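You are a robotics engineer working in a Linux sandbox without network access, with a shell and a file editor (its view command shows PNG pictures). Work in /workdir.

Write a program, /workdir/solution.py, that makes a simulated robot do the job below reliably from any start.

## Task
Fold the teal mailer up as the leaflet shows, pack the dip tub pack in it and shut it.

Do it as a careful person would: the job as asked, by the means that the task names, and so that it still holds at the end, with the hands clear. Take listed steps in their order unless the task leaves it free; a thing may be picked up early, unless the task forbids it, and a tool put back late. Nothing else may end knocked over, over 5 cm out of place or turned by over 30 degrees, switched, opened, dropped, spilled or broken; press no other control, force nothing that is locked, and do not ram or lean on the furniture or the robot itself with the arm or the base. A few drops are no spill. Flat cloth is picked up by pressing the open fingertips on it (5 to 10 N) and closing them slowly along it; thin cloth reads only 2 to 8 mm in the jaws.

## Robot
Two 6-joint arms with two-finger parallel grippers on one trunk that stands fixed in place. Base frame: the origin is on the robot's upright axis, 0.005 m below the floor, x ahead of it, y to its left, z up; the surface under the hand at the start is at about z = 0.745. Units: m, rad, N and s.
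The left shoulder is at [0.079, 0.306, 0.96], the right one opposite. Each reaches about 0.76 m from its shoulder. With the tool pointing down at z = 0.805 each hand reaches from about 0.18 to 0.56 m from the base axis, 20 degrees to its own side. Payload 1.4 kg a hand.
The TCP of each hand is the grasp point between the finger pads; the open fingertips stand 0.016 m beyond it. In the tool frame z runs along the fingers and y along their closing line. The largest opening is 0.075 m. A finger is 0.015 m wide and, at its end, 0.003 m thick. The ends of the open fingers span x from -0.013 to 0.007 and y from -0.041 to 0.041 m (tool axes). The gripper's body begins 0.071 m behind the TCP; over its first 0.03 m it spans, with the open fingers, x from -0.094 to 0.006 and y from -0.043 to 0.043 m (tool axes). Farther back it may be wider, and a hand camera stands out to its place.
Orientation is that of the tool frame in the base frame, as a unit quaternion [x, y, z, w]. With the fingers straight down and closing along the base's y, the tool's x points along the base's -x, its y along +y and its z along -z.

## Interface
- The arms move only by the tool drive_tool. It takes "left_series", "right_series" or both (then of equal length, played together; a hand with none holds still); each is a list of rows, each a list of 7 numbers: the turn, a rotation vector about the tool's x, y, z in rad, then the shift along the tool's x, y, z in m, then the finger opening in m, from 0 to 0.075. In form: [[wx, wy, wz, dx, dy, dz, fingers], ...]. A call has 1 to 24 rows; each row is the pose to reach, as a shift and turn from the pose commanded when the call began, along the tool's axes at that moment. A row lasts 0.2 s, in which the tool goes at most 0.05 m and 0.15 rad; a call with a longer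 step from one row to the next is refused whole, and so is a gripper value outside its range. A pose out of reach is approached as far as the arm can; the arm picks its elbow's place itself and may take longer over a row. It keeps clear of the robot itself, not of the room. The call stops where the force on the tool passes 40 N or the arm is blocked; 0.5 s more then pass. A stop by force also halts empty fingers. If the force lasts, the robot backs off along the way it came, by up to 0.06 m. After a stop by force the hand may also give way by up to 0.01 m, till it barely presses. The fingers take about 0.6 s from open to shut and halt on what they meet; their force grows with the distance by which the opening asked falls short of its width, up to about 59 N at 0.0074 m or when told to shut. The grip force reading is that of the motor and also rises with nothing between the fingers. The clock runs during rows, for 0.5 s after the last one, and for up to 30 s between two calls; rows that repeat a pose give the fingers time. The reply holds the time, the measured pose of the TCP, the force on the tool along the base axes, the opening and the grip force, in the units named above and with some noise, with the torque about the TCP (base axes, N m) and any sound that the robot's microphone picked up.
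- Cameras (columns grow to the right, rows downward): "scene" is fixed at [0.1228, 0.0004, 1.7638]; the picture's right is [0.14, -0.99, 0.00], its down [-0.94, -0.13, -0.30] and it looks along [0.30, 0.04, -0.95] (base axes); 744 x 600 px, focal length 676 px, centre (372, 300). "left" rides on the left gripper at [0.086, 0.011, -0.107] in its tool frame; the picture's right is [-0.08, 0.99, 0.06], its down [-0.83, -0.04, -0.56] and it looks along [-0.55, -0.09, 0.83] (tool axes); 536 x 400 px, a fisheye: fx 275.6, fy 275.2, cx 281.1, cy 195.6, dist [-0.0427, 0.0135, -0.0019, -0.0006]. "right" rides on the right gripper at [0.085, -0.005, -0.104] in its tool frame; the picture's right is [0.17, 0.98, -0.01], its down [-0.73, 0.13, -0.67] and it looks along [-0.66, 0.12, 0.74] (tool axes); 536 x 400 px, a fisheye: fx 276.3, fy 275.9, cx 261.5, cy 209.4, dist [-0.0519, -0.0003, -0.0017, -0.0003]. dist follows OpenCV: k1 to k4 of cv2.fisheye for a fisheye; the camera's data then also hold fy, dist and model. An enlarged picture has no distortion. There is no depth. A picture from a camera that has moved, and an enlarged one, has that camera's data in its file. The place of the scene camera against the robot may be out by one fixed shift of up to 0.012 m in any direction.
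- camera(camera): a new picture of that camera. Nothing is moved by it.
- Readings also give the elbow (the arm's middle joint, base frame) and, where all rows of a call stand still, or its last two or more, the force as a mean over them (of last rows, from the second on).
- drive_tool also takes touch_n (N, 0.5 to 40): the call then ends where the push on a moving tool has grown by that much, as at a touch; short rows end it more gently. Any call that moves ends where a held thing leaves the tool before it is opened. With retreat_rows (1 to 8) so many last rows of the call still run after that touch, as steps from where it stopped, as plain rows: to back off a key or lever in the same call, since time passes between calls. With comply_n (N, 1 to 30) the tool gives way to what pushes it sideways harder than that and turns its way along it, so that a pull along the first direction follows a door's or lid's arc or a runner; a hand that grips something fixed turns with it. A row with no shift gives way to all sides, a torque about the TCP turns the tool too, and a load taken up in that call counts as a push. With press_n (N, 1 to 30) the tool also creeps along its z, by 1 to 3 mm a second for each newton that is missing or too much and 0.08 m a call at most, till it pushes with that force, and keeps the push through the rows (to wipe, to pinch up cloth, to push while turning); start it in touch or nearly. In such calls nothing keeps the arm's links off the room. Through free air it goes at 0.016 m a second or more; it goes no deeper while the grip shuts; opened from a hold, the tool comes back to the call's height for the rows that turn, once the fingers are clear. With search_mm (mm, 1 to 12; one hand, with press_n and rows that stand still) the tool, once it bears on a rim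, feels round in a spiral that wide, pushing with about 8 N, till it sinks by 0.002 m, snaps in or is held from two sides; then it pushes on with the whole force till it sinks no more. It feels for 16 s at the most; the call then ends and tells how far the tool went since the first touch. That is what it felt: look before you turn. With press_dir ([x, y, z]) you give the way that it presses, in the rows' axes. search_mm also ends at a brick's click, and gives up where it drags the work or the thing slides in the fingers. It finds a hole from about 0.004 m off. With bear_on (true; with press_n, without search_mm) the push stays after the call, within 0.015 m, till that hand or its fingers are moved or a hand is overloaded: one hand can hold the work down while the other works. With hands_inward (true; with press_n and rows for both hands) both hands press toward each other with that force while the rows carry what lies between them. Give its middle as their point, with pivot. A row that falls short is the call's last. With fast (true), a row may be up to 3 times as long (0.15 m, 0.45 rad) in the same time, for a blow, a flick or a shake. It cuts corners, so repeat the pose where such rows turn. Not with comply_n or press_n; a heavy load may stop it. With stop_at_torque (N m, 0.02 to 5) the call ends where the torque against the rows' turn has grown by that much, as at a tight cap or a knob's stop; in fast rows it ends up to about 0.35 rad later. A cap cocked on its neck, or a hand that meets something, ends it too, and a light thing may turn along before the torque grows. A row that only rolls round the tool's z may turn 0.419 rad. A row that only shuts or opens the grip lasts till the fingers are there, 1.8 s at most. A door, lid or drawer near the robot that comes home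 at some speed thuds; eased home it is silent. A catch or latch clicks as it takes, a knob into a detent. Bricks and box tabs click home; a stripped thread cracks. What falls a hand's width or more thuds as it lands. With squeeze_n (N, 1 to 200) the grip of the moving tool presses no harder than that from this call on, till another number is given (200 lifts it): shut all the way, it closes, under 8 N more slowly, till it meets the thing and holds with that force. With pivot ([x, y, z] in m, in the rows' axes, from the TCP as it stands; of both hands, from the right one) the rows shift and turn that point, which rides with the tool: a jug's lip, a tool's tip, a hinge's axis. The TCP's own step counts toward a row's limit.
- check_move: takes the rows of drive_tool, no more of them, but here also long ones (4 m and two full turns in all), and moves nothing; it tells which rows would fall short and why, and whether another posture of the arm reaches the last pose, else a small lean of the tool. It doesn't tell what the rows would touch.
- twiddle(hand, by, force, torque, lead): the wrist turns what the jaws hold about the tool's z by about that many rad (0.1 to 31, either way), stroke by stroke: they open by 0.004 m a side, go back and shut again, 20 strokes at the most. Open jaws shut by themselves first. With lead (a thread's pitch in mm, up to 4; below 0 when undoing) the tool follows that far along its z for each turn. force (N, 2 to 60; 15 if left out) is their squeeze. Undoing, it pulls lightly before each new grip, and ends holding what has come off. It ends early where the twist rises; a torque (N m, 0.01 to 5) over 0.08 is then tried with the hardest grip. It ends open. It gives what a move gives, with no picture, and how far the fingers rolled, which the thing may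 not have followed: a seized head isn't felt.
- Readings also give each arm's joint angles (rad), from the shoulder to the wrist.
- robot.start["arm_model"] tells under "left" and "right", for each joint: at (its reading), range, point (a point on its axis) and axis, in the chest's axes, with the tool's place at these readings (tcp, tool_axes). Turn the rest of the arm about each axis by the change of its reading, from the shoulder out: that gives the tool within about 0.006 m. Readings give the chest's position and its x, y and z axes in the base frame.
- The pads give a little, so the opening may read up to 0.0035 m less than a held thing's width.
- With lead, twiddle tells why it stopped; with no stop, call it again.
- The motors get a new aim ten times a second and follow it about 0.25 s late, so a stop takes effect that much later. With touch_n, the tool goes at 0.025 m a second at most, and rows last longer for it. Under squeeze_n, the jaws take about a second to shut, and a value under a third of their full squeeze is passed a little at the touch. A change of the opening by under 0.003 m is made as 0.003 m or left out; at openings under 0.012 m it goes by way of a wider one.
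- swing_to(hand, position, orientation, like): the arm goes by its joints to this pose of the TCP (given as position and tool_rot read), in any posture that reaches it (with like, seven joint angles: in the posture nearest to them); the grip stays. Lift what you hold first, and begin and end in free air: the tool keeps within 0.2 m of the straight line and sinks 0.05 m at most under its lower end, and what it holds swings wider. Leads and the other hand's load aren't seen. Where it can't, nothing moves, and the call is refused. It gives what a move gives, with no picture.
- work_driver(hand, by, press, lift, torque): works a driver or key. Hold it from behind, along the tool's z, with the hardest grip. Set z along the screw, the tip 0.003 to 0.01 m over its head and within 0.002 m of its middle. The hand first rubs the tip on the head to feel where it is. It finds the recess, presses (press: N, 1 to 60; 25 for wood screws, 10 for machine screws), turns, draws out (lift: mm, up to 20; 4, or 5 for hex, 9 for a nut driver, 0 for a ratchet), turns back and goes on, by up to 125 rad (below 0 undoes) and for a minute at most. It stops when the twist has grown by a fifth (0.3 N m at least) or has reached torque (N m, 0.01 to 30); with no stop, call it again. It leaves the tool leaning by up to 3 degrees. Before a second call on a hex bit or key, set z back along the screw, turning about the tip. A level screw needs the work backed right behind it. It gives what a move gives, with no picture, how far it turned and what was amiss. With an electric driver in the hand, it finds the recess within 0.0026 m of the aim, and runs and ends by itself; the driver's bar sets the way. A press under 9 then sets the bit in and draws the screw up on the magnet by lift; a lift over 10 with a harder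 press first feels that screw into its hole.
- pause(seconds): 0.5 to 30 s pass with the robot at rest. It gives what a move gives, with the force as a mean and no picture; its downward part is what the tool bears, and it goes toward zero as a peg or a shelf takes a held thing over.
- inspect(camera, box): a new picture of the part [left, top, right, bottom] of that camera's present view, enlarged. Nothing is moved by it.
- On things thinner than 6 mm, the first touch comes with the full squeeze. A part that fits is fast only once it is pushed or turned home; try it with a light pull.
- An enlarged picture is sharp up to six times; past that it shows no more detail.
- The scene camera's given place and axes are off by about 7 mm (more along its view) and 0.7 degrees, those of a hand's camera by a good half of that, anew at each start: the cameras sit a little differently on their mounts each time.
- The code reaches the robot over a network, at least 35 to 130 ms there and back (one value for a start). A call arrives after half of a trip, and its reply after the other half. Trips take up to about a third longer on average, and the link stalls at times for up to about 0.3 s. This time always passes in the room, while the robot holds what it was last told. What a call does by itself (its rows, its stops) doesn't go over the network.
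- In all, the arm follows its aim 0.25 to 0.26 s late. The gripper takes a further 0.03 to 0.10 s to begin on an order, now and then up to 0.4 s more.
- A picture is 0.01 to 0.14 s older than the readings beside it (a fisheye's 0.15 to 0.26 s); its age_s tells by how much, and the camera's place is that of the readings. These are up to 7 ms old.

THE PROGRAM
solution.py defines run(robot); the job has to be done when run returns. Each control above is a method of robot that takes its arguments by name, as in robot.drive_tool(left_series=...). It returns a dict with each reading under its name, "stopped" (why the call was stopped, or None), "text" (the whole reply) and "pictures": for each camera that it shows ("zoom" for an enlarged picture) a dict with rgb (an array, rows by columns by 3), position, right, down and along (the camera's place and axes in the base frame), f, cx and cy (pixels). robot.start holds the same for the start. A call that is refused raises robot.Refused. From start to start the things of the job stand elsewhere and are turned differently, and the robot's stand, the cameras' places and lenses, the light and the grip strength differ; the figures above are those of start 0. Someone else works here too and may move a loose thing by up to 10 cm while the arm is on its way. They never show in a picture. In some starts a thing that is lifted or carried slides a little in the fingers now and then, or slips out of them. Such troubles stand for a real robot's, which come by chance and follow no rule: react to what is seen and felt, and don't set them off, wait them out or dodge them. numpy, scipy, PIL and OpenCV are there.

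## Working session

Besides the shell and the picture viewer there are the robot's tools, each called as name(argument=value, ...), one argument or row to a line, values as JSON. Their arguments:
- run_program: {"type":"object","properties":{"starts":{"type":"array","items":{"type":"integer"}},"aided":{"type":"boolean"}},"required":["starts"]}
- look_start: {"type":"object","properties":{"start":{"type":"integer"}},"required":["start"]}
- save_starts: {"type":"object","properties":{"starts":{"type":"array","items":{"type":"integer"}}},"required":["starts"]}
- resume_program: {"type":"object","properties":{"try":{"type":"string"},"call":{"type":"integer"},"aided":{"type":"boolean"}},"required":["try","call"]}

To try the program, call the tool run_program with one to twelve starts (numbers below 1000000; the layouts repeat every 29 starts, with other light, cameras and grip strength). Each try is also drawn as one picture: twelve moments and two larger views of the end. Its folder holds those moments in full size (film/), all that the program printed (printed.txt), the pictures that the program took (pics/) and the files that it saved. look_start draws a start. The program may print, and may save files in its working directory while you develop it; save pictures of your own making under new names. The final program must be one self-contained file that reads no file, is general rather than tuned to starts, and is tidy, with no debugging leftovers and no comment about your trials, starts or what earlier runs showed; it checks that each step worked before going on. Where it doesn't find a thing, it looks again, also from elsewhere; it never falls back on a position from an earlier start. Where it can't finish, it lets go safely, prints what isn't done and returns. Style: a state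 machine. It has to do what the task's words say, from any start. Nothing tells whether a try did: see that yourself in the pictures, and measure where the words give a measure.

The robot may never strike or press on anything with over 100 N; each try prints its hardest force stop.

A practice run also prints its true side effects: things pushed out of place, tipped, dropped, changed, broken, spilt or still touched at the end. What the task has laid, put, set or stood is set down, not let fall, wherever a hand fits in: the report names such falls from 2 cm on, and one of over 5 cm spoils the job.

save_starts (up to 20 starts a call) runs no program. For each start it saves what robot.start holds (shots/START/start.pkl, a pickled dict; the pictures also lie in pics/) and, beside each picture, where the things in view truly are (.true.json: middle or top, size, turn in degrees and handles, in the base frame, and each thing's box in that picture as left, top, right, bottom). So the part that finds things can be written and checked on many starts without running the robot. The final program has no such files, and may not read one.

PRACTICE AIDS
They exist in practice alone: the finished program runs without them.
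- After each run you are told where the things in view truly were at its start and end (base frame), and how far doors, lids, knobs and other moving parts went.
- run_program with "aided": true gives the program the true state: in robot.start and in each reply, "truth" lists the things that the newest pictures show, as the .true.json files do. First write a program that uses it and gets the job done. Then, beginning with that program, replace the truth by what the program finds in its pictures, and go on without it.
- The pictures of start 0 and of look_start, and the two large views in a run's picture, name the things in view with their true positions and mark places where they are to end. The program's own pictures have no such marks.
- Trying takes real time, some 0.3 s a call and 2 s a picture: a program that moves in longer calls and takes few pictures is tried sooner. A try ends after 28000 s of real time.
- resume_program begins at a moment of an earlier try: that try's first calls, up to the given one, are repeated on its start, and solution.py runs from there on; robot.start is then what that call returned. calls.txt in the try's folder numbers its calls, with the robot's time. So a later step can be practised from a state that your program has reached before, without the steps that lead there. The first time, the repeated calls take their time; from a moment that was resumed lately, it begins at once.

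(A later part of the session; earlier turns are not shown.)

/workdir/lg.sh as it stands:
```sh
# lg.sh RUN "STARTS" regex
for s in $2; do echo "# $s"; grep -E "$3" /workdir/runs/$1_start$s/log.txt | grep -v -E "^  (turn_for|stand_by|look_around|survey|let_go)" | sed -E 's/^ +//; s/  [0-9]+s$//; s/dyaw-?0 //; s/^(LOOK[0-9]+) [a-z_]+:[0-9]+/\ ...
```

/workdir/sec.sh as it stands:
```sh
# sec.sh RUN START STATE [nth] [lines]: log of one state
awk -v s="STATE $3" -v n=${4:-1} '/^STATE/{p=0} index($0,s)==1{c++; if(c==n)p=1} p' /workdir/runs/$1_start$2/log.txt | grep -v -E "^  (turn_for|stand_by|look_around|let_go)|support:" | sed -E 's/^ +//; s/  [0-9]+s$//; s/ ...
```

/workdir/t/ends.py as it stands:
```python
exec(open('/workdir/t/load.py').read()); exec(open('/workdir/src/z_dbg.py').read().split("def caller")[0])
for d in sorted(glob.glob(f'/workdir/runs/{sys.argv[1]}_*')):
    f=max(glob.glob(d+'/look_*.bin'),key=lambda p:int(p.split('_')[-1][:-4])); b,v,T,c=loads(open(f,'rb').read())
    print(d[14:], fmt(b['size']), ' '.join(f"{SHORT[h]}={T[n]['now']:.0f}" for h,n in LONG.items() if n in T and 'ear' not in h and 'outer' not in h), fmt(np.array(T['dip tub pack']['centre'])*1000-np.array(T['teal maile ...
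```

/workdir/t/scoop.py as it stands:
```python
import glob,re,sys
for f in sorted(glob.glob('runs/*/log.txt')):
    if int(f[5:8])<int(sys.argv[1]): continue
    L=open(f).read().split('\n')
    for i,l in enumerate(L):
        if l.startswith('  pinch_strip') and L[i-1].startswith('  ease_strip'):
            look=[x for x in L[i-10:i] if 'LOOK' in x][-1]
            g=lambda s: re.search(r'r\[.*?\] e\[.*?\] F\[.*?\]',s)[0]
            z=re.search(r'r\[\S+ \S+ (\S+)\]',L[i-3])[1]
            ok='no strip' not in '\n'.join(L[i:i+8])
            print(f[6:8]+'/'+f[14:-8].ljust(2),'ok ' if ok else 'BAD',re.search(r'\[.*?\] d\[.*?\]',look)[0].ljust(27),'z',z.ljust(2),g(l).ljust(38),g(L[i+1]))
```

run_program(
  starts=[35,37,31,202,205,207,220,225,228,233,234,236],
  aided=true,
)

```text
start 35: the program ran to its end; ended at 962 s after 754 calls; force stops 0; side effects: none; picture: runs/097_start35/film.png
truly, at the start (base frame, m): teal mailer middle [0.303, 0.027, 0.744], turned -128.0 degrees; dip tub pack middle [0.323, -0.253, 0.762], turned 135.0 degrees; teal mailer inside top [0.306, 0.024, 0.745], turned -128.0 degrees; teal mailer left outer wall middle [0.376, 0.121, 0.744], turned to -0.0 degrees (shut 90.0, open 0.0); teal mailer front wall middle [0.238, 0.077, 0.744], turned to 0.0 degrees (shut 90.0, open 0.0); teal mailer left front ear middle [0.309, 0.166, 0.744], turned to -0.0 degrees (shut 90.0, open 0.0); teal mailer left wall top middle [0.395, 0.145, 0.744], turned to 0.0 degrees (shut 90.0, open 0.0); teal mailer back wall middle [0.368, -0.024, 0.744], turned to -0.0 degrees (shut 90.0, open 0.0); teal mailer left back ear middle [0.437, 0.067, 0.744], turned to 0.0 degrees (shut 90.0, open 0.0); teal mailer left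 inner wall middle [0.413, 0.169, 0.744], turned to 0.0 degrees (shut 90.0, open 0.0); teal mailer right outer wall middle [0.23, -0.068, 0.744], turned to -0.0 degrees (shut 90.0, open 0.0); teal mailer right back ear middle [0.298, -0.113, 0.744], turned to 0.0 degrees (shut 90.0, open 0.0); teal mailer right front ear middle [0.169, -0.013, 0.744], turned to -0.0 degrees (shut 90.0, open 0.0); teal mailer lid middle [0.432, -0.073, 0.744], turned to -0.0 degrees (shut 90.0, open 0.0); teal mailer left lid wing middle [0.494, 0.006, 0.744], turned to 0.0 degrees (shut 90.0, open 0.0); teal mailer right lid wing middle [0.371, -0.153, 0.744], turned to 0.0 degrees (shut 90.0, open 0.0)
truly, at the end (base frame, m): teal mailer middle [0.376, 0.006, 0.744], turned -90.0 degrees
truly, parts that move: teal mailer left outer wall turns from 90 (shut) to 0 (open) degrees: -0 at the start, -0.1 to 90.7 on the way, 89.6 at the end; teal mailer front wall turns from 90 (shut) to 0 (open) degrees: 0 at the start, -2.2 to 110 on the way, 89 at the end; teal mailer left front ear turns from 90 (shut) to 0 (open) degrees: -0 at the start, -0 to 166.3 on the way, 89.5 at the end; teal mailer left wall top turns from 90 (shut) to 0 (open) degrees: 0 at the start, 0 to 99 on the way, 79.6 at the end; teal mailer back wall turns from 90 (shut) to 0 (open) degrees: -0 at the start, -0 to 135.5 on the way, 91.4 at the end; teal mailer left back ear turns from 90 (shut) to 0 (open) degrees: 0 at the start, -0.2 to 163.8 on the way, 89.5 at the end; teal mailer left inner wall turns from 90 (shut) to 0 (open) degrees: 0 at the start, 0 to 112.1 on the way, 99.5 at the end; teal mailer right outer wall turns from 90 (shut) to 0 (open) degrees: -0 at the start, -0.7 to 90.5 on the way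, 89.6 at the end
The mailer is folded, packed and shut.

start 37: the program ran to its end; ended at 1037 s after 778 calls; force stops 0; side effects: none; picture: runs/097_start37/film.png
truly, at the start (base frame, m): teal mailer middle [0.461, 0.312, 0.751], turned -121.0 degrees; dip tub pack middle [0.664, -0.042, 0.77], turned 66.0 degrees; teal mailer inside top [0.464, 0.31, 0.753], turned -121.0 degrees; teal mailer right front ear middle [0.337, 0.25, 0.751], turned to -0.0 degrees (shut 90.0, open 0.0); teal mailer front wall middle [0.395, 0.351, 0.751], turned to -0.0 degrees (shut 90.0, open 0.0); teal mailer right outer wall middle [0.397, 0.204, 0.751], turned to -0.0 degrees (shut 90.0, open 0.0); teal mailer right wall top middle [0.382, 0.178, 0.751], turned to 0.0 degrees (shut 90.0, open 0.0); teal mailer right inner wall middle [0.367, 0.153, 0.751], turned to 0.0 degrees (shut 90.0, open 0.0); teal mailer right back ear middle [0.467, 0.173, 0.751], turned to 0.0 degrees (shut 90.0, open 0.0); teal mailer left front ear middle [0.456, 0.45, 0.751], turned to -0.0 degrees (shut 90.0, open 0.0); teal mailer back wall middle [0.527, 0.272, 0.751], turned to -0.0 degrees (shut 90.0, open 0.0); teal mailer left outer wall middle [0.525, 0.419, 0.751], turned to -0.0 degrees (shut 90.0, open 0.0); teal mailer right lid wing middle [0.538, 0.143, 0.751], turned to 0.0 degrees (shut 90.0, open 0.0); teal mailer left wall top middle [0.541, 0.445, 0.751], turned to 0.0 degrees (shut 90.0, open 0.0); teal mailer lid middle [0.592, 0.234, 0.751], turned to -0.0 degrees (shut 90.0, open 0.0); teal mailer left back ear middle [0.586, 0.373, 0.751], turned to 0.0 degrees (shut 90.0, open 0.0)
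truly, at the end (base frame, m): teal mailer middle [0.4, -0.009, 0.751], turned -90.0 degrees; teal mailer inside top [0.404, -0.009, 0.753], turned -90.0 degrees
truly, parts that move: teal mailer right front ear turns from 90 (shut) to 0 (open) degrees: -0 at the start, -0 to 165 on the way, 89.4 at the end; teal mailer front wall turns from 90 (shut) to 0 (open) degrees: -0 at the start, -0.6 to 108.8 on the way, 89 at the end; teal mailer right outer wall turns from 90 (shut) to 0 (open) degrees: -0 at the start, -0.1 to 90.5 on the way, 89.6 at the end; teal mailer right wall top turns from 90 (shut) to 0 (open) degrees: 0 at the start, -0.2 to 99.1 on the way, 80.4 at the end; teal mailer right inner wall turns from 90 (shut) to 0 (open) degrees: 0 at the start, -0.3 to 111.6 on the way, 98.7 at the end; teal mailer right back ear turns from 90 (shut) to 0 (open) degrees: 0 at the start, 0 to 156.6 on the way, 89.4 at the end; teal mailer left front ear turns from 90 (shut) to 0 (open) degrees: -0 at the start, -0 to 165.1 on the way, 89.4 at the end; teal mailer back wall turns from 90 (shut) to 0 (open) degrees: -0 at the start, -0 to 131 on the way, 91.4 at the end
The mailer is folded, packed and shut.

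start 31: the program ran to its end; ended at 960 s after 743 calls; force stops 0; side effects: none; picture: runs/097_start31/film.png
truly, at the start (base frame, m): teal mailer middle [0.432, 0.155, 0.737], turned -77.0 degrees; dip tub pack middle [0.464, -0.153, 0.755], turned -166.0 degrees; teal mailer inside top [0.436, 0.156, 0.738], turned -77.0 degrees; teal mailer front wall middle [0.351, 0.136, 0.737], turned to 0.0 degrees (shut 90.0, open 0.0); teal mailer left front ear middle [0.323, 0.258, 0.737], turned to -0.0 degrees (shut 90.0, open 0.0); teal mailer left outer wall middle [0.402, 0.282, 0.737], turned to -0.0 degrees (shut 90.0, open 0.0); teal mailer left wall top middle [0.395, 0.311, 0.737], turned to 0.0 degrees (shut 90.0, open 0.0); teal mailer right front ear middle [0.38, 0.015, 0.737], turned to -0.0 degrees (shut 90.0, open 0.0); teal mailer left inner wall middle [0.388, 0.34, 0.737], turned to 0.0 degrees (shut 90.0, open 0.0); teal mailer back wall middle [0.513, 0.174, 0.737], turned to -0.0 degrees (shut 90.0, open 0.0); teal mailer right outer wall middle [0.462, 0.028, 0.737], turned to -0.0 degrees (shut 90.0, open 0.0); teal mailer left back ear middle [0.483, 0.295, 0.737], turned to 0.0 degrees (shut 90.0, open 0.0); teal mailer right wall top middle [0.468, -0.001, 0.737], turned to 0.0 degrees (shut 90.0, open 0.0); teal mailer right inner wall middle [0.475, -0.03, 0.737], turned to 0.0 degrees (shut 90.0, open 0.0); teal mailer right back ear middle [0.54, 0.053, 0.737], turned to 0.0 degrees (shut 90.0, open 0.0); teal mailer lid middle [0.593, 0.193, 0.737], turned to -0.0 degrees (shut 90.0, open 0.0)
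truly, at the end (base frame, m): teal mailer middle [0.4, -0.008, 0.737], turned -92.0 degrees; teal mailer inside top [0.404, -0.009, 0.738], turned -92.0 degrees
truly, parts that move: teal mailer front wall turns from 90 (shut) to 0 (open) degrees: 0 at the start, -4.3 to 108.4 on the way, 89 at the end; teal mailer left front ear turns from 90 (shut) to 0 (open) degrees: -0 at the start, -0 to 166.8 on the way, 89.5 at the end; teal mailer left outer wall turns from 90 (shut) to 0 (open) degrees: -0 at the start, -0.3 to 90.7 on the way, 89.6 at the end; teal mailer left wall top turns from 90 (shut) to 0 (open) degrees: 0 at the start, 0 to 98.9 on the way, 80.1 at the end; teal mailer right front ear turns from 90 (shut) to 0 (open) degrees: -0 at the start, -0 to 164.8 on the way, 89.5 at the end; teal mailer left inner wall turns from 90 (shut) to 0 (open) degrees: 0 at the start, 0 to 110.7 on the way, 99 at the end; teal mailer back wall turns from 90 (shut) to 0 (open) degrees: -0 at the start, -0 to 132.9 on the way, 91.4 at the end; teal mailer right outer wall turns from 90 (shut) to 0 (open) degrees: -0 at the start, -0 to 90.5 on the way, 89.5 at the end
The mailer is folded, packed and shut.

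start 202: the program ran to its end; ended at 1010 s after 786 calls; force stops 0; side effects: none; picture: runs/097_start202/film.png
truly, at the start (base frame, m): teal mailer middle [0.45, 0.156, 0.739], turned -103.0 degrees; dip tub pack middle [0.528, -0.228, 0.757], turned 104.0 degrees; teal mailer inside top [0.454, 0.155, 0.74], turned -103.0 degrees; teal mailer front wall middle [0.371, 0.175, 0.739], turned to 0.0 degrees (shut 90.0, open 0.0); teal mailer left front ear middle [0.399, 0.289, 0.739], turned to -0.0 degrees (shut 90.0, open 0.0); teal mailer right inner wall middle [0.408, -0.023, 0.739], turned to 0.0 degrees (shut 90.0, open 0.0); teal mailer left outer wall middle [0.478, 0.278, 0.739], turned to -0.0 degrees (shut 90.0, open 0.0); teal mailer right wall top middle [0.415, 0.006, 0.739], turned to 0.0 degrees (shut 90.0, open 0.0); teal mailer right front ear middle [0.345, 0.06, 0.739], turned to -0.0 degrees (shut 90.0, open 0.0); teal mailer left wall top middle [0.485, 0.307, 0.739], turned to 0.0 degrees (shut 90.0, open 0.0); teal mailer right outer wall middle [0.422, 0.035, 0.739], turned to -0.0 degrees (shut 90.0, open 0.0); teal mailer left inner wall middle [0.492, 0.336, 0.739], turned to 0.0 degrees (shut 90.0, open 0.0); teal mailer left back ear middle [0.555, 0.253, 0.739], turned to 0.0 degrees (shut 90.0, open 0.0); teal mailer back wall middle [0.529, 0.138, 0.739], turned to -0.0 degrees (shut 90.0, open 0.0); teal mailer right back ear middle [0.501, 0.023, 0.739], turned to 0.0 degrees (shut 90.0, open 0.0); teal mailer left lid wing middle [0.631, 0.222, 0.739], turned to 0.0 degrees (shut 90.0, open 0.0)
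truly, at the end (base frame, m): teal mailer middle [0.388, 0.004, 0.739], turned -90.0 degrees
truly, parts that move: teal mailer front wall turns from 90 (shut) to 0 (open) degrees: 0 at the start, -2 to 109.1 on the way, 89 at the end; teal mailer left front ear turns from 90 (shut) to 0 (open) degrees: -0 at the start, -0 to 165.6 on the way, 89.5 at the end; teal mailer right inner wall turns from 90 (shut) to 0 (open) degrees: 0 at the start, 0 to 111.1 on the way, 99.2 at the end; teal mailer left outer wall turns from 90 (shut) to 0 (open) degrees: -0 at the start, -0.1 to 90.6 on the way, 89.6 at the end; teal mailer right wall top turns from 90 (shut) to 0 (open) degrees: 0 at the start, 0 to 98.5 on the way, 79.9 at the end; teal mailer right front ear turns from 90 (shut) to 0 (open) degrees: -0 at the start, -0 to 165.3 on the way, 89.5 at the end; teal mailer left wall top turns from 90 (shut) to 0 (open) degrees: 0 at the start, 0 to 99.4 on the way, 79.3 at the end; teal mailer right outer wall turns from 90 (shut) to 0 (open) degrees: -0 at the start, -0 to 90.5 on the way, 89.6 at the end
fold_back: the right hand has no strip
The mailer is folded, packed and shut.

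start 205: the program ran to its end; ended at 926 s after 744 calls; force stops 0; side effects: none; picture: runs/097_start205/film.png
truly, at the start (base frame, m): teal mailer middle [0.432, 0.155, 0.737], turned -77.0 degrees; dip tub pack middle [0.464, -0.153, 0.755], turned -166.0 degrees; teal mailer inside top [0.436, 0.156, 0.738], turned -77.0 degrees; teal mailer front wall middle [0.351, 0.136, 0.737], turned to 0.0 degrees (shut 90.0, open 0.0); teal mailer left front ear middle [0.323, 0.258, 0.737], turned to -0.0 degrees (shut 90.0, open 0.0); teal mailer left outer wall middle [0.402, 0.282, 0.737], turned to -0.0 degrees (shut 90.0, open 0.0); teal mailer left wall top middle [0.395, 0.311, 0.737], turned to 0.0 degrees (shut 90.0, open 0.0); teal mailer left inner wall middle [0.388, 0.34, 0.737], turned to 0.0 degrees (shut 90.0, open 0.0); teal mailer back wall middle [0.513, 0.174, 0.737], turned to -0.0 degrees (shut 90.0, open 0.0); teal mailer left back ear middle [0.483, 0.295, 0.737], turned to 0.0 degrees (shut 90.0, open 0.0); teal mailer right front ear middle [0.38, 0.015, 0.737], turned to -0.0 degrees (shut 90.0, open 0.0); teal mailer right outer wall middle [0.462, 0.028, 0.737], turned to -0.0 degrees (shut 90.0, open 0.0); teal mailer right wall top middle [0.468, -0.001, 0.737], turned to 0.0 degrees (shut 90.0, open 0.0); teal mailer right back ear middle [0.54, 0.053, 0.737], turned to 0.0 degrees (shut 90.0, open 0.0); teal mailer lid middle [0.593, 0.193, 0.737], turned to -0.0 degrees (shut 90.0, open 0.0); teal mailer left lid wing middle [0.567, 0.302, 0.737], turned to 0.0 degrees (shut 90.0, open 0.0)
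truly, at the end (base frame, m): teal mailer middle [0.397, 0.002, 0.737], turned -91.0 degrees; teal mailer inside top [0.401, 0.002, 0.738], turned -91.0 degrees
truly, parts that move: teal mailer front wall turns from 90 (shut) to 0 (open) degrees: 0 at the start, -4.9 to 108.8 on the way, 89 at the end; teal mailer left front ear turns from 90 (shut) to 0 (open) degrees: -0 at the start, -0 to 166.6 on the way, 89.5 at the end; teal mailer left outer wall turns from 90 (shut) to 0 (open) degrees: -0 at the start, -0.4 to 90.7 on the way, 89.5 at the end; teal mailer left wall top turns from 90 (shut) to 0 (open) degrees: 0 at the start, 0 to 99 on the way, 81.4 at the end; teal mailer left inner wall turns from 90 (shut) to 0 (open) degrees: 0 at the start, 0 to 112.3 on the way, 97.8 at the end; teal mailer back wall turns from 90 (shut) to 0 (open) degrees: -0 at the start, -0 to 134.5 on the way, 91.4 at the end; teal mailer left back ear turns from 90 (shut) to 0 (open) degrees: 0 at the start, -0.1 to 164.1 on the way, 89.5 at the end; teal mailer right front ear turns from 90 (shut) to 0 (open) degrees: -0 at the start, -0 to 165.1 on the way, 89.7 at the end
The mailer is folded, packed and shut.

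start 207: the program ran to its end; ended at 939 s after 752 calls; force stops 0; side effects: none; picture: runs/097_start207/film.png
truly, at the start (base frame, m): teal mailer middle [0.312, 0.12, 0.734], turned -111.0 degrees; dip tub pack middle [0.367, -0.157, 0.753], turned 137.0 degrees; teal mailer inside top [0.317, 0.118, 0.735], turned -111.0 degrees; teal mailer front wall middle [0.232, 0.15, 0.734], turned to 0.0 degrees (shut 90.0, open 0.0); teal mailer left front ear middle [0.277, 0.265, 0.734], turned to -0.0 degrees (shut 90.0, open 0.0); teal mailer left outer wall middle [0.358, 0.24, 0.734], turned to -0.0 degrees (shut 90.0, open 0.0); teal mailer left wall top middle [0.369, 0.269, 0.734], turned to 0.0 degrees (shut 90.0, open 0.0); teal mailer back wall middle [0.393, 0.089, 0.734], turned to -0.0 degrees (shut 90.0, open 0.0); teal mailer left inner wall middle [0.38, 0.297, 0.734], turned to 0.0 degrees (shut 90.0, open 0.0); teal mailer left back ear middle [0.435, 0.204, 0.734], turned to 0.0 degrees (shut 90.0, open 0.0); teal mailer right front ear middle [0.189, 0.035, 0.734], turned to -0.0 degrees (shut 90.0, open 0.0); teal mailer right outer wall middle [0.267, 0.0, 0.734], turned to -0.0 degrees (shut 90.0, open 0.0); teal mailer right wall top middle [0.256, -0.029, 0.734], turned to 0.0 degrees (shut 90.0, open 0.0); teal mailer right back ear middle [0.348, -0.025, 0.734], turned to 0.0 degrees (shut 90.0, open 0.0); teal mailer lid middle [0.472, 0.059, 0.734], turned to -0.0 degrees (shut 90.0, open 0.0); teal mailer left lid wing middle [0.512, 0.161, 0.734], turned to 0.0 degrees (shut 90.0, open 0.0)
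truly, at the end (base frame, m): teal mailer middle [0.387, -0.001, 0.734], turned -89.0 degrees; teal mailer inside top [0.391, -0.001, 0.735], turned -89.0 degrees
truly, parts that move: teal mailer front wall turns from 90 (shut) to 0 (open) degrees: 0 at the start, -0.8 to 109.7 on the way, 89 at the end; teal mailer left front ear turns from 90 (shut) to 0 (open) degrees: -0 at the start, -0 to 165.4 on the way, 89.5 at the end; teal mailer left outer wall turns from 90 (shut) to 0 (open) degrees: -0 at the start, -0.3 to 90.7 on the way, 89.6 at the end; teal mailer left wall top turns from 90 (shut) to 0 (open) degrees: 0 at the start, 0 to 98.3 on the way, 79.5 at the end; teal mailer back wall turns from 90 (shut) to 0 (open) degrees: -0 at the start, -0 to 135.8 on the way, 91.4 at the end; teal mailer left inner wall turns from 90 (shut) to 0 (open) degrees: 0 at the start, 0 to 109.4 on the way, 99.6 at the end; teal mailer left back ear turns from 90 (shut) to 0 (open) degrees: 0 at the start, -0.2 to 164.4 on the way, 89.5 at the end; teal mailer right front ear turns from 90 (shut) to 0 (open) degrees: -0 at the start, -0 to 165.4 on the way, 89.5 at the end
The mailer is folded, packed and shut.

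start 220: the program ran to its end; ended at 1019 s after 789 calls; force stops 0; side effects: none; picture: runs/097_start220/film.png
truly, at the start (base frame, m): teal mailer middle [0.347, 0.068, 0.742], turned -120.0 degrees; dip tub pack middle [0.461, -0.249, 0.761], turned 102.0 degrees; teal mailer inside top [0.35, 0.066, 0.744], turned -120.0 degrees; teal mailer front wall middle [0.276, 0.109, 0.742], turned to -0.0 degrees (shut 90.0, open 0.0); teal mailer left front ear middle [0.339, 0.216, 0.742], turned to -0.0 degrees (shut 90.0, open 0.0); teal mailer left outer wall middle [0.414, 0.183, 0.742], turned to -0.0 degrees (shut 90.0, open 0.0); teal mailer back wall middle [0.418, 0.026, 0.742], turned to -0.0 degrees (shut 90.0, open 0.0); teal mailer right front ear middle [0.214, 0.001, 0.742], turned to -0.0 degrees (shut 90.0, open 0.0); teal mailer left wall top middle [0.431, 0.212, 0.742], turned to 0.0 degrees (shut 90.0, open 0.0); teal mailer right outer wall middle [0.279, -0.048, 0.742], turned to 0.0 degrees (shut 90.0, open 0.0); teal mailer left back ear middle [0.479, 0.134, 0.742], turned to 0.0 degrees (shut 90.0, open 0.0); teal mailer left inner wall middle [0.447, 0.24, 0.742], turned to 0.0 degrees (shut 90.0, open 0.0); teal mailer right wall top middle [0.263, -0.077, 0.742], turned to 0.0 degrees (shut 90.0, open 0.0); teal mailer right back ear middle [0.354, -0.081, 0.742], turned to 0.0 degrees (shut 90.0, open 0.0); teal mailer lid middle [0.488, -0.015, 0.742], turned to -0.0 degrees (shut 90.0, open 0.0); teal mailer right inner wall middle [0.246, -0.105, 0.742], turned to 0.0 degrees (shut 90.0, open 0.0)
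truly, at the end (base frame, m): teal mailer middle [0.397, 0.003, 0.742], turned -93.0 degrees; teal mailer inside top [0.401, 0.002, 0.744], turned -93.0 degrees
truly, parts that move: teal mailer front wall turns from 90 (shut) to 0 (open) degrees: -0 at the start, -2.9 to 108.8 on the way, 89.1 at the end; teal mailer left front ear turns from 90 (shut) to 0 (open) degrees: -0 at the start, -0 to 165.1 on the way, 89.5 at the end; teal mailer left outer wall turns from 90 (shut) to 0 (open) degrees: -0 at the start, -0.4 to 90.6 on the way, 89.6 at the end; teal mailer back wall turns from 90 (shut) to 0 (open) degrees: -0 at the start, -0 to 135.3 on the way, 91.3 at the end; teal mailer right front ear turns from 90 (shut) to 0 (open) degrees: -0 at the start, -0 to 165.4 on the way, 89.5 at the end; teal mailer left wall top turns from 90 (shut) to 0 (open) degrees: 0 at the start, 0 to 99 on the way, 79.7 at the end; teal mailer right outer wall turns from 90 (shut) to 0 (open) degrees: 0 at the start, -0.2 to 90.5 on the way, 89.6 at the end; teal mailer left back ear turns from 90 (shut) to 0 (open) degrees: 0 at the start, -0.1 to 161.9 on the way, 89.5 at the end
fold_back: the right hand has no strip
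The mailer is folded, packed and shut.

start 225: the program ran to its end; ended at 1042 s after 822 calls; force stops 0; side effects: none; picture: runs/097_start225/film.png
truly, at the start (base frame, m): teal mailer middle [0.342, 0.318, 0.74], turned -140.0 degrees; dip tub pack middle [0.33, 0.029, 0.759], turned -80.0 degrees; teal mailer inside top [0.345, 0.315, 0.742], turned -140.0 degrees; teal mailer right lid wing middle [0.37, 0.125, 0.74], turned to 0.0 degrees (shut 90.0, open 0.0); teal mailer right back ear middle [0.307, 0.181, 0.74], turned to 0.0 degrees (shut 90.0, open 0.0); teal mailer right inner wall middle [0.202, 0.2, 0.74], turned to 0.0 degrees (shut 90.0, open 0.0); teal mailer right wall top middle [0.225, 0.22, 0.74], turned to 0.0 degrees (shut 90.0, open 0.0); teal mailer front wall middle [0.289, 0.381, 0.74], turned to 0.0 degrees (shut 90.0, open 0.0); teal mailer right outer wall middle [0.249, 0.239, 0.74], turned to -0.0 degrees (shut 90.0, open 0.0); teal mailer left front ear middle [0.377, 0.454, 0.74], turned to -0.0 degrees (shut 90.0, open 0.0); teal mailer right front ear middle [0.202, 0.306, 0.74], turned to -0.0 degrees (shut 90.0, open 0.0); teal mailer lid middle [0.448, 0.192, 0.74], turned to -0.0 degrees (shut 90.0, open 0.0); teal mailer left outer wall middle [0.435, 0.396, 0.74], turned to -0.0 degrees (shut 90.0, open 0.0); teal mailer tuck flap middle [0.498, 0.132, 0.74], turned to -0.0 degrees (shut 90.0, open 0.0); teal mailer back wall middle [0.396, 0.254, 0.74], turned to -0.0 degrees (shut 90.0, open 0.0); teal mailer left wall top middle [0.459, 0.416, 0.74], turned to 0.0 degrees (shut 90.0, open 0.0)
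truly, at the end (base frame, m): teal mailer middle [0.381, 0.0, 0.74], turned -90.0 degrees
truly, parts that move: teal mailer right lid wing turns from 90 (shut) to 0 (open) degrees: 0 at the start, -0.4 to 159.8 on the way, 95.7 at the end; teal mailer right back ear turns from 90 (shut) to 0 (open) degrees: 0 at the start, -0.3 to 156.3 on the way, 89.5 at the end; teal mailer right inner wall turns from 90 (shut) to 0 (open) degrees: 0 at the start, 0 to 112.1 on the way, 100.1 at the end; teal mailer right wall top turns from 90 (shut) to 0 (open) degrees: 0 at the start, 0 to 99.3 on the way, 79 at the end; teal mailer front wall turns from 90 (shut) to 0 (open) degrees: 0 at the start, -1.4 to 110.5 on the way, 89.1 at the end; teal mailer right outer wall turns from 90 (shut) to 0 (open) degrees: -0 at the start, -0.1 to 90.5 on the way, 89.6 at the end; teal mailer left front ear turns from 90 (shut) to 0 (open) degrees: -0 at the start, -0 to 166.5 on the way, 89.5 at the end; teal mailer right front ear turns from 90 (shut) to 0 (open) degrees: -0 at the start, -0 to 165.2 on the way, 89.5 at the end
The mailer is folded, packed and shut.

start 228: the program ran to its end; ended at 965 s after 734 calls; force stops 0; side effects: none; picture: runs/097_start228/film.png
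truly, at the start (base frame, m): teal mailer middle [0.336, 0.212, 0.734], turned -98.0 degrees; dip tub pack middle [0.371, -0.057, 0.752], turned -155.0 degrees; teal mailer inside top [0.34, 0.211, 0.735], turned -98.0 degrees; teal mailer left front ear middle [0.278, 0.338, 0.734], turned to -0.0 degrees (shut 90.0, open 0.0); teal mailer left wall top middle [0.359, 0.364, 0.734], turned to 0.0 degrees (shut 90.0, open 0.0); teal mailer left outer wall middle [0.354, 0.335, 0.734], turned to -0.0 degrees (shut 90.0, open 0.0); teal mailer left inner wall middle [0.363, 0.394, 0.734], turned to 0.0 degrees (shut 90.0, open 0.0); teal mailer front wall middle [0.26, 0.223, 0.734], turned to -0.0 degrees (shut 90.0, open 0.0); teal mailer right inner wall middle [0.309, 0.03, 0.734], turned to 0.0 degrees (shut 90.0, open 0.0); teal mailer left back ear middle [0.428, 0.316, 0.734], turned to 0.0 degrees (shut 90.0, open 0.0); teal mailer right wall top middle [0.313, 0.059, 0.734], turned to 0.0 degrees (shut 90.0, open 0.0); teal mailer right outer wall middle [0.318, 0.089, 0.734], turned to -0.0 degrees (shut 90.0, open 0.0); teal mailer right front ear middle [0.244, 0.108, 0.734], turned to -0.0 degrees (shut 90.0, open 0.0); teal mailer back wall middle [0.413, 0.201, 0.734], turned to -0.0 degrees (shut 90.0, open 0.0); teal mailer right back ear middle [0.394, 0.086, 0.734], turned to 0.0 degrees (shut 90.0, open 0.0); teal mailer left lid wing middle [0.503, 0.293, 0.734], turned to 0.0 degrees (shut 90.0, open 0.0)
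truly, at the end (base frame, m): teal mailer middle [0.392, -0.009, 0.734], turned -90.0 degrees; teal mailer inside top [0.395, -0.009, 0.735], turned -90.0 degrees
truly, parts that move: teal mailer left front ear turns from 90 (shut) to 0 (open) degrees: -0 at the start, -0 to 164.4 on the way, 89.4 at the end; teal mailer left wall top turns from 90 (shut) to 0 (open) degrees: 0 at the start, 0 to 99.1 on the way, 80.3 at the end; teal mailer left outer wall turns from 90 (shut) to 0 (open) degrees: -0 at the start, -0.1 to 90.7 on the way, 89.6 at the end; teal mailer left inner wall turns from 90 (shut) to 0 (open) degrees: 0 at the start, 0 to 112.2 on the way, 98.8 at the end; teal mailer front wall turns from 90 (shut) to 0 (open) degrees: -0 at the start, -0.2 to 109.2 on the way, 89 at the end; teal mailer right inner wall turns from 90 (shut) to 0 (open) degrees: 0 at the start, 0 to 112.1 on the way, 99.2 at the end; teal mailer left back ear turns from 90 (shut) to 0 (open) degrees: 0 at the start, -0.1 to 163.5 on the way, 89.5 at the end; teal mailer right wall top turns from 90 (shut) to 0 (open) degrees: 0 at the start, -0.1 to 99.3 on the way, 79.9 at the end
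The mailer is folded, packed and shut.

start 233: the program ran to its end; ended at 965 s after 722 calls; force stops 0; side effects: none; picture: runs/097_start233/film.png
truly, at the start (base frame, m): teal mailer middle [0.304, 0.076, 0.737], turned -93.0 degrees; dip tub pack middle [0.604, -0.197, 0.756], turned 151.0 degrees; teal mailer inside top [0.308, 0.076, 0.738], turned -93.0 degrees; teal mailer front wall middle [0.227, 0.08, 0.737], turned to -0.0 degrees (shut 90.0, open 0.0); teal mailer left front ear middle [0.234, 0.195, 0.737], turned to -0.0 degrees (shut 90.0, open 0.0); teal mailer left outer wall middle [0.311, 0.199, 0.737], turned to -0.0 degrees (shut 90.0, open 0.0); teal mailer right front ear middle [0.221, -0.035, 0.737], turned to -0.0 degrees (shut 90.0, open 0.0); teal mailer back wall middle [0.382, 0.072, 0.737], turned to -0.0 degrees (shut 90.0, open 0.0); teal mailer right outer wall middle [0.298, -0.047, 0.737], turned to -0.0 degrees (shut 90.0, open 0.0); teal mailer left wall top middle [0.313, 0.229, 0.737], turned to 0.0 degrees (shut 90.0, open 0.0); teal mailer left back ear middle [0.387, 0.187, 0.737], turned to 0.0 degrees (shut 90.0, open 0.0); teal mailer right wall top middle [0.296, -0.077, 0.737], turned to 0.0 degrees (shut 90.0, open 0.0); teal mailer right back ear middle [0.375, -0.043, 0.737], turned to 0.0 degrees (shut 90.0, open 0.0); teal mailer left inner wall middle [0.314, 0.259, 0.737], turned to 0.0 degrees (shut 90.0, open 0.0); teal mailer right inner wall middle [0.294, -0.107, 0.737], turned to 0.0 degrees (shut 90.0, open 0.0); teal mailer lid middle [0.459, 0.068, 0.737], turned to -0.0 degrees (shut 90.0, open 0.0)
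truly, at the end (base frame, m): teal mailer middle [0.381, -0.002, 0.737], turned -90.0 degrees
truly, parts that move: teal mailer front wall turns from 90 (shut) to 0 (open) degrees: -0 at the start, -2.1 to 109.9 on the way, 89.1 at the end; teal mailer left front ear turns from 90 (shut) to 0 (open) degrees: -0 at the start, -0 to 166.3 on the way, 89.4 at the end; teal mailer left outer wall turns from 90 (shut) to 0 (open) degrees: -0 at the start, -0.2 to 90.8 on the way, 89.6 at the end; teal mailer right front ear turns from 90 (shut) to 0 (open) degrees: -0 at the start, -0 to 164.8 on the way, 89.4 at the end; teal mailer back wall turns from 90 (shut) to 0 (open) degrees: -0 at the start, -0 to 135.3 on the way, 91.4 at the end; teal mailer right outer wall turns from 90 (shut) to 0 (open) degrees: -0 at the start, -0.1 to 90.5 on the way, 89.6 at the end; teal mailer left wall top turns from 90 (shut) to 0 (open) degrees: 0 at the start, 0 to 94 on the way, 79.7 at the end; teal mailer left back ear turns from 90 (shut) to 0 (open) degrees: 0 at the start, -0.1 to 160.7 on the way, 89.5 at the end
The mailer is folded, packed and shut.

start 234: the program ran to its end; ended at 966 s after 735 calls; force stops 0; side effects: none; picture: runs/097_start234/film.png
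truly, at the start (base frame, m): teal mailer middle [0.432, 0.155, 0.737], turned -77.0 degrees; dip tub pack middle [0.464, -0.153, 0.755], turned -166.0 degrees; teal mailer inside top [0.436, 0.156, 0.738], turned -77.0 degrees; teal mailer left front ear middle [0.323, 0.258, 0.737], turned to -0.0 degrees (shut 90.0, open 0.0); teal mailer front wall middle [0.351, 0.136, 0.737], turned to 0.0 degrees (shut 90.0, open 0.0); teal mailer left outer wall middle [0.402, 0.282, 0.737], turned to -0.0 degrees (shut 90.0, open 0.0); teal mailer left wall top middle [0.395, 0.312, 0.737], turned to 0.0 degrees (shut 90.0, open 0.0); teal mailer left inner wall middle [0.388, 0.34, 0.737], turned to 0.0 degrees (shut 90.0, open 0.0); teal mailer right front ear middle [0.38, 0.015, 0.737], turned to -0.0 degrees (shut 90.0, open 0.0); teal mailer left back ear middle [0.483, 0.295, 0.737], turned to 0.0 degrees (shut 90.0, open 0.0); teal mailer back wall middle [0.513, 0.174, 0.737], turned to -0.0 degrees (shut 90.0, open 0.0); teal mailer right wall top middle [0.468, -0.001, 0.737], turned to 0.0 degrees (shut 90.0, open 0.0); teal mailer right outer wall middle [0.462, 0.028, 0.737], turned to -0.0 degrees (shut 90.0, open 0.0); teal mailer right inner wall middle [0.475, -0.03, 0.737], turned to 0.0 degrees (shut 90.0, open 0.0); teal mailer left lid wing middle [0.567, 0.302, 0.737], turned to 0.0 degrees (shut 90.0, open 0.0); teal mailer lid middle [0.593, 0.193, 0.737], turned to -0.0 degrees (shut 90.0, open 0.0)
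truly, at the end (base frame, m): teal mailer middle [0.388, -0.004, 0.737], turned -90.0 degrees; teal mailer inside top [0.393, -0.004, 0.738], turned -90.0 degrees
truly, parts that move: teal mailer left front ear turns from 90 (shut) to 0 (open) degrees: -0 at the start, -0 to 165.9 on the way, 89.5 at the end; teal mailer front wall turns from 90 (shut) to 0 (open) degrees: 0 at the start, -3.8 to 109 on the way, 89 at the end; teal mailer left outer wall turns from 90 (shut) to 0 (open) degrees: -0 at the start, -0.2 to 90.7 on the way, 89.6 at the end; teal mailer left wall top turns from 90 (shut) to 0 (open) degrees: 0 at the start, 0 to 98.9 on the way, 80.5 at the end; teal mailer left inner wall turns from 90 (shut) to 0 (open) degrees: 0 at the start, 0 to 106.8 on the way, 98.6 at the end; teal mailer right front ear turns from 90 (shut) to 0 (open) degrees: -0 at the start, -0 to 165.1 on the way, 89.5 at the end; teal mailer left back ear turns from 90 (shut) to 0 (open) degrees: 0 at the start, 0 to 165.8 on the way, 89.5 at the end; teal mailer back wall turns from 90 (shut) to 0 (open) degrees: -0 at the start, -0 to 133.2 on the way, 91.4 at the end
The mailer is folded, packed and shut.

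start 236: the program ran to its end; ended at 985 s after 824 calls; force stops 0; side effects: none; picture: runs/097_start236/film.png
truly, at the start (base frame, m): teal mailer middle [0.312, 0.12, 0.734], turned -111.0 degrees; dip tub pack middle [0.367, -0.157, 0.753], turned 137.0 degrees; teal mailer inside top [0.317, 0.118, 0.735], turned -111.0 degrees; teal mailer left outer wall middle [0.358, 0.24, 0.734], turned to -0.0 degrees (shut 90.0, open 0.0); teal mailer left wall top middle [0.369, 0.269, 0.734], turned to 0.0 degrees (shut 90.0, open 0.0); teal mailer left back ear middle [0.435, 0.204, 0.734], turned to 0.0 degrees (shut 90.0, open 0.0); teal mailer left inner wall middle [0.38, 0.297, 0.734], turned to 0.0 degrees (shut 90.0, open 0.0); teal mailer left front ear middle [0.277, 0.265, 0.734], turned to -0.0 degrees (shut 90.0, open 0.0); teal mailer back wall middle [0.393, 0.089, 0.734], turned to -0.0 degrees (shut 90.0, open 0.0); teal mailer left lid wing middle [0.512, 0.161, 0.734], turned to 0.0 degrees (shut 90.0, open 0.0); teal mailer front wall middle [0.232, 0.15, 0.734], turned to 0.0 degrees (shut 90.0, open 0.0); teal mailer lid middle [0.472, 0.059, 0.734], turned to -0.0 degrees (shut 90.0, open 0.0); mailer leaflet middle [0.679, 0.26, 0.865], turned -86.0 degrees; teal mailer right outer wall middle [0.267, 0.0, 0.734], turned to -0.0 degrees (shut 90.0, open 0.0); teal mailer right back ear middle [0.348, -0.025, 0.734], turned to 0.0 degrees (shut 90.0, open 0.0); teal mailer tuck flap middle [0.548, 0.03, 0.734], turned to -0.0 degrees (shut 90.0, open 0.0)
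truly, at the end (base frame, m): teal mailer middle [0.378, -0.002, 0.734], turned -90.0 degrees; dip tub pack middle [0.547, -0.24, 0.753], turned -180.0 degrees; teal mailer inside top [0.383, -0.002, 0.735], turned -90.0 degrees
truly, parts that move: teal mailer left outer wall turns from 90 (shut) to 0 (open) degrees: -0 at the start, -0.3 to 90.7 on the way, 89.6 at the end; teal mailer left wall top turns from 90 (shut) to 0 (open) degrees: 0 at the start, 0 to 99.1 on the way, 80.7 at the end; teal mailer left back ear turns from 90 (shut) to 0 (open) degrees: 0 at the start, -0.2 to 165.3 on the way, 89.6 at the end; teal mailer left inner wall turns from 90 (shut) to 0 (open) degrees: 0 at the start, 0 to 111.4 on the way, 98.4 at the end; teal mailer left front ear turns from 90 (shut) to 0 (open) degrees: -0 at the start, -0 to 166 on the way, 89.5 at the end; teal mailer back wall turns from 90 (shut) to 0 (open) degrees: -0 at the start, -0 to 135.8 on the way, 89.4 at the end; teal mailer left lid wing turns from 90 (shut) to 0 (open) degrees: 0 at the start, 0 to 1.4 on the way, 1.2 at the end; teal mailer front wall turns from 90 (shut) to 0 (open) degrees: 0 at the start, -1.4 to 109.8 on the way, 89.8 at the end
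roll_side: the tabs of the right wall do not click
roll_side: the tabs of the right wall do not click
roll_side: the tabs of the right wall do not click
roll_side: the tabs of the right wall do not click
Not done: roll and lock the right side wall, and all that follows. The mailer is not shut.
```

```bash
cd /workdir; python3 t/scoop.py 97; python3 t/ends.py 097; sh lg.sh 097 236 'STATE|FAILED' | tail -16; sh sec.sh 097 236 roll_side_right 1 70
```

```text
97/202 BAD [480 83 -90] d[7 1 0]       z 0  r[217 0 2] e[2 0 -4] F[1 0 2]          r[205 4 1] e[9 4 0] F[-7 0 -4]
97/202 ok  [483 94 -90] d[7 1 -1]      z 0  r[217 4 3] e[2 4 -3] F[0 0 2]          r[198 2 1] e[2 1 0] F[-2 0 -1]
97/205 ok  [480 75 -94] d[1 1 -1]      z 0  r[224 2 2] e[3 0 -4] F[-1 0 0]         r[205 5 2] e[4 4 1] F[-4 0 -3]
97/207 ok  [364 75 -94] d[0 1 -1]      z 1  r[222 2 6] e[0 1 -1] F[0 0 0]          r[203 0 4] e[0 0 2] F[-1 0 -1]
97/220 BAD [397 68 -96] d[-1 -1 2]     z 0  r[233 5 2] e[2 5 -4] F[0 0 1]          r[218 3 1] e[5 3 1] F[-9 1 -5]
97/220 ok  [400 86 -96] d[-1 -1 2]     z 0  r[235 1 2] e[2 1 -4] F[-1 0 0]         r[215 1 2] e[1 0 1] F[-3 0 -2]
97/225 ok  [370 77 -90] d[-1 -4 -1]    z 0  r[217 2 3] e[2 0 -4] F[-1 0 1]         r[198 3 2] e[2 1 1] F[-4 0 -3]
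97/228 ok  [379 97 -89] d[-4 5 0]      z 0  r[216 2 2] e[2 2 -5] F[0 0 2]          r[196 -2 1] e[0 -2 0] F[-2 0 -1]
97/233 ok  [356 71 -93] d[0 -2 -1]     z 1  r[215 -2 5] e[0 -1 -2] F[1 0 1]        r[196 -2 2] e[0 -1 1] F[-2 1 -1]
97/234 ok  [480 79 -93] d[-3 0 1]      z 0  r[221 1 3] e[2 2 -3] F[0 0 2]          r[201 1 2] e[2 1 1] F[-2 0 -1]
97/236 ok  [360 75 -92] d[-4 3 0]      z 0  r[221 1 4] e[0 1 -1] F[0 0 0]          r[204 -1 2] e[2 -1 1] F[-5 0 -3]
97/31 ok  [479 75 -94] d[-7 3 1]      z -1 r[221 0 2] e[2 1 -3] F[0 0 1]          r[202 2 2] e[2 3 2] F[-3 0 -2]
97/35 ok  [365 66 -94] d[6 -1 -3]     z 1  r[213 2 5] e[0 1 -2] F[0 0 1]          r[196 1 3] e[1 0 1] F[-4 0 -3]
97/37 ok  [473 78 -92] d[-1 3 -1]     z 0  r[218 7 3] e[2 5 -2] F[0 -1 1]         r[200 6 3] e[3 4 2] F[-4 0 -3]
097_start202 [96 54 53] F=89 B=91 lid=91 flap=88 Lt=79 Li=100 Lw=93 Rt=80 Ri=99 Rw=93 [0 -3 21]
097_start205 [103 56 53] F=89 B=91 lid=91 flap=88 Lt=81 Li=98 Lw=96 Rt=80 Ri=99 Rw=96 [3 -3 21]
097_start207 [100 59 55] F=89 B=91 lid=91 flap=89 Lt=80 Li=100 Lw=95 Rt=80 Ri=99 Rw=94 [-2 -5 22]
097_start220 [103 53 59] F=89 B=91 lid=91 flap=88 Lt=80 Li=100 Lw=94 Rt=80 Ri=100 Rw=92 [-2 -4 22]
097_start225 [93 55 55] F=89 B=91 lid=91 flap=88 Lt=79 Li=100 Lw=95 Rt=79 Ri=100 Rw=96 [2 -1 22]
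097_start228 [97 51 53] F=89 B=91 lid=91 flap=88 Lt=80 Li=99 Lw=95 Rt=80 Ri=99 Rw=96 [-2 -1 21]
097_start233 [95 51 54] F=89 B=91 lid=91 flap=88 Lt=80 Li=99 Lw=94 Rt=80 Ri=99 Rw=96 [0 0 22]
097_start234 [102 56 53] F=89 B=91 lid=91 flap=89 Lt=80 Li=99 Lw=95 Rt=80 Ri=100 Rw=89 [-1 0 21]
097_start236 [100 58 55] F=90 B=89 lid=-2 flap=0 Lt=81 Li=98 Lw=1 Rt=77 Ri=102 Rw=0 [169 -238 19]
097_start31 [103 56 53] F=89 B=91 lid=91 flap=89 Lt=80 Li=99 Lw=90 Rt=81 Ri=98 Rw=93 [3 -1 21]
097_start35 [92 56 53] F=89 B=91 lid=91 flap=88 Lt=80 Li=100 Lw=95 Rt=80 Ri=100 Rw=96 [-1 -6 21]
097_start37 [97 50 53] F=89 B=91 lid=91 flap=88 Lt=80 Li=99 Lw=95 Rt=80 Ri=99 Rw=94 [0 0 22]
STATE fold_ear_left_front call 249 t=363 real=716
STATE fold_ear_left_back call 291 t=421 real=857
STATE raise_strip_left call 312 t=452 real=949
STATE roll_side_left call 332 t=474 real=1015
STATE roll_side_right call 398 t=548 real=1216
FAILED roll_side_right
STATE take_stock call 485 t=638 real=1496
STATE roll_side_right call 499 t=656 real=1534
FAILED roll_side_right
STATE take_stock call 594 t=747 real=1782
STATE roll_side_right call 608 t=765 real=1822
FAILED roll_side_right
STATE take_stock call 701 t=856 real=2072
STATE roll_side_right call 715 t=874 real=2112
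FAILED roll_side_right
STATE take_stock call 808 t=964 real=2357
STATE roll_side_right call 398 t=548 real=1216
LOOK33 ok 474/511 [441 -3 -90] d[-5 3 0] F:89/90 B:90/89
60 r[234 -20 13] e[0 0 -2] F[0 0 0] 
61 r[102 -1 85] e[-1 -1 0] F[-1 1 -1] g30.0 m[389 -6 734 -90 0] Ro=89 Rt=4 
63 r[76 -3 71] e[2 -3 -1] F[-3 2 -4] g40.0 Rt=58 Ri=12 
65 r[75 7 41] e[1 7 6] F[1 0 -2] g30.0 Rt=99 Ri=37 
66 r[102 8 21] e[0 8 6] F[0 -2 -1] g27.2 Ri=56 
26 r[101 7 20] e[-1 7 5] F[0 -1 -1] g32.5 Rt=92 Ri=60 
05 r[102 0 12] e[1 0 -2] F[0 -1 -1] g28.5 Rt=98 
28 r[97 3 14] e[-5 3 0] F[1 -2 2] g8.5 Rfe=90 Rbe=90 Rt=68 Ri=112 
71 r[95 3 24] e[-2 0 -2] F[1 -2 3] g15.8 Rt=73 Ri=98 
72 r[96 3 25] e[-1 1 -1] F[0 -1 2] g8.8 Rt=69 Ri=111 
73 r[95 3 25] e[-2 0 -1] F[0 -1 1] g9.2 
75 r[98 -2 20] e[2 -4 -6] F[0 -1 -14] g9.5 Rt=79 Ri=101 
75 r[99 -5 9] e[0 -3 -11] F[1 -3 -15] g9.7 
75 r[100 -8 1] e[1 -3 -8] F[0 -1 -22] g9.5 
26 r[102 1 15] e[0 1 0] F[0 0 1] g32.5 
05 r[106 -6 7] e[5 -6 -7] F[0 -1 -1] g29.3 
05 r[105 -4 9] e[3 -4 -5] F[0 -1 0] g29.5 
05 r[103 -2 10] e[2 -2 -4] F[0 -1 0] g29.5 
28 r[97 -1 11] e[-4 -1 -3] F[1 -1 2] g8.5 
71 r[96 1 27] e[-1 2 1] F[0 0 -1] g15.5 
72 r[96 0 26] e[-2 1 0] F[0 0 0] g9.0 
73 r[96 0 26] e[-2 1 0] F[0 0 0] g9.2 
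75 r[99 -4 22] e[1 -3 -4] F[0 0 -15] g9.2 
75 r[99 -6 20] e[1 -2 -2] F[0 0 -23] g9.2 
75 r[101 -9 14] e[1 -3 -5] F[0 -1 -24] g9.5 
75 r[101 -11 5] e[1 -2 -10] F[1 -1 -26] g9.5 
26 r[102 -1 15] e[0 -1 0] F[0 1 -2] g32.0 
05 r[107 -8 6] e[5 -8 -8] F[0 -1 0] g29.0 
05 r[105 -5 9] e[3 -5 -5] F[0 0 0] g29.0 
05 r[104 -2 11] e[2 -2 -3] F[0 -1 1] g29.0 
28 r[98 -1 11] e[-4 -1 -3] F[1 -2 3] g8.5 
71 r[97 0 26] e[-1 1 0] F[0 0 0] g15.5 
72 r[96 0 26] e[-2 0 0] F[0 0 -1] g8.8 
73 r[98 0 25] e[1 1 0] F[0 -1 1] g9.2 
75 r[99 -5 21] e[1 -4 -5] F[0 0 -14] g9.2 
75 r[99 -6 20] e[1 -1 -2] F[0 0 -23] g9.2 
75 r[102 -11 14] e[2 -4 -5] F[0 0 -25] g9.2 
75 r[102 -12 11] e[1 -1 -3] F[0 0 -30] g9.5 
PRINT roll_side: the tabs of the right wall do not click
FAILED roll_side_right
```

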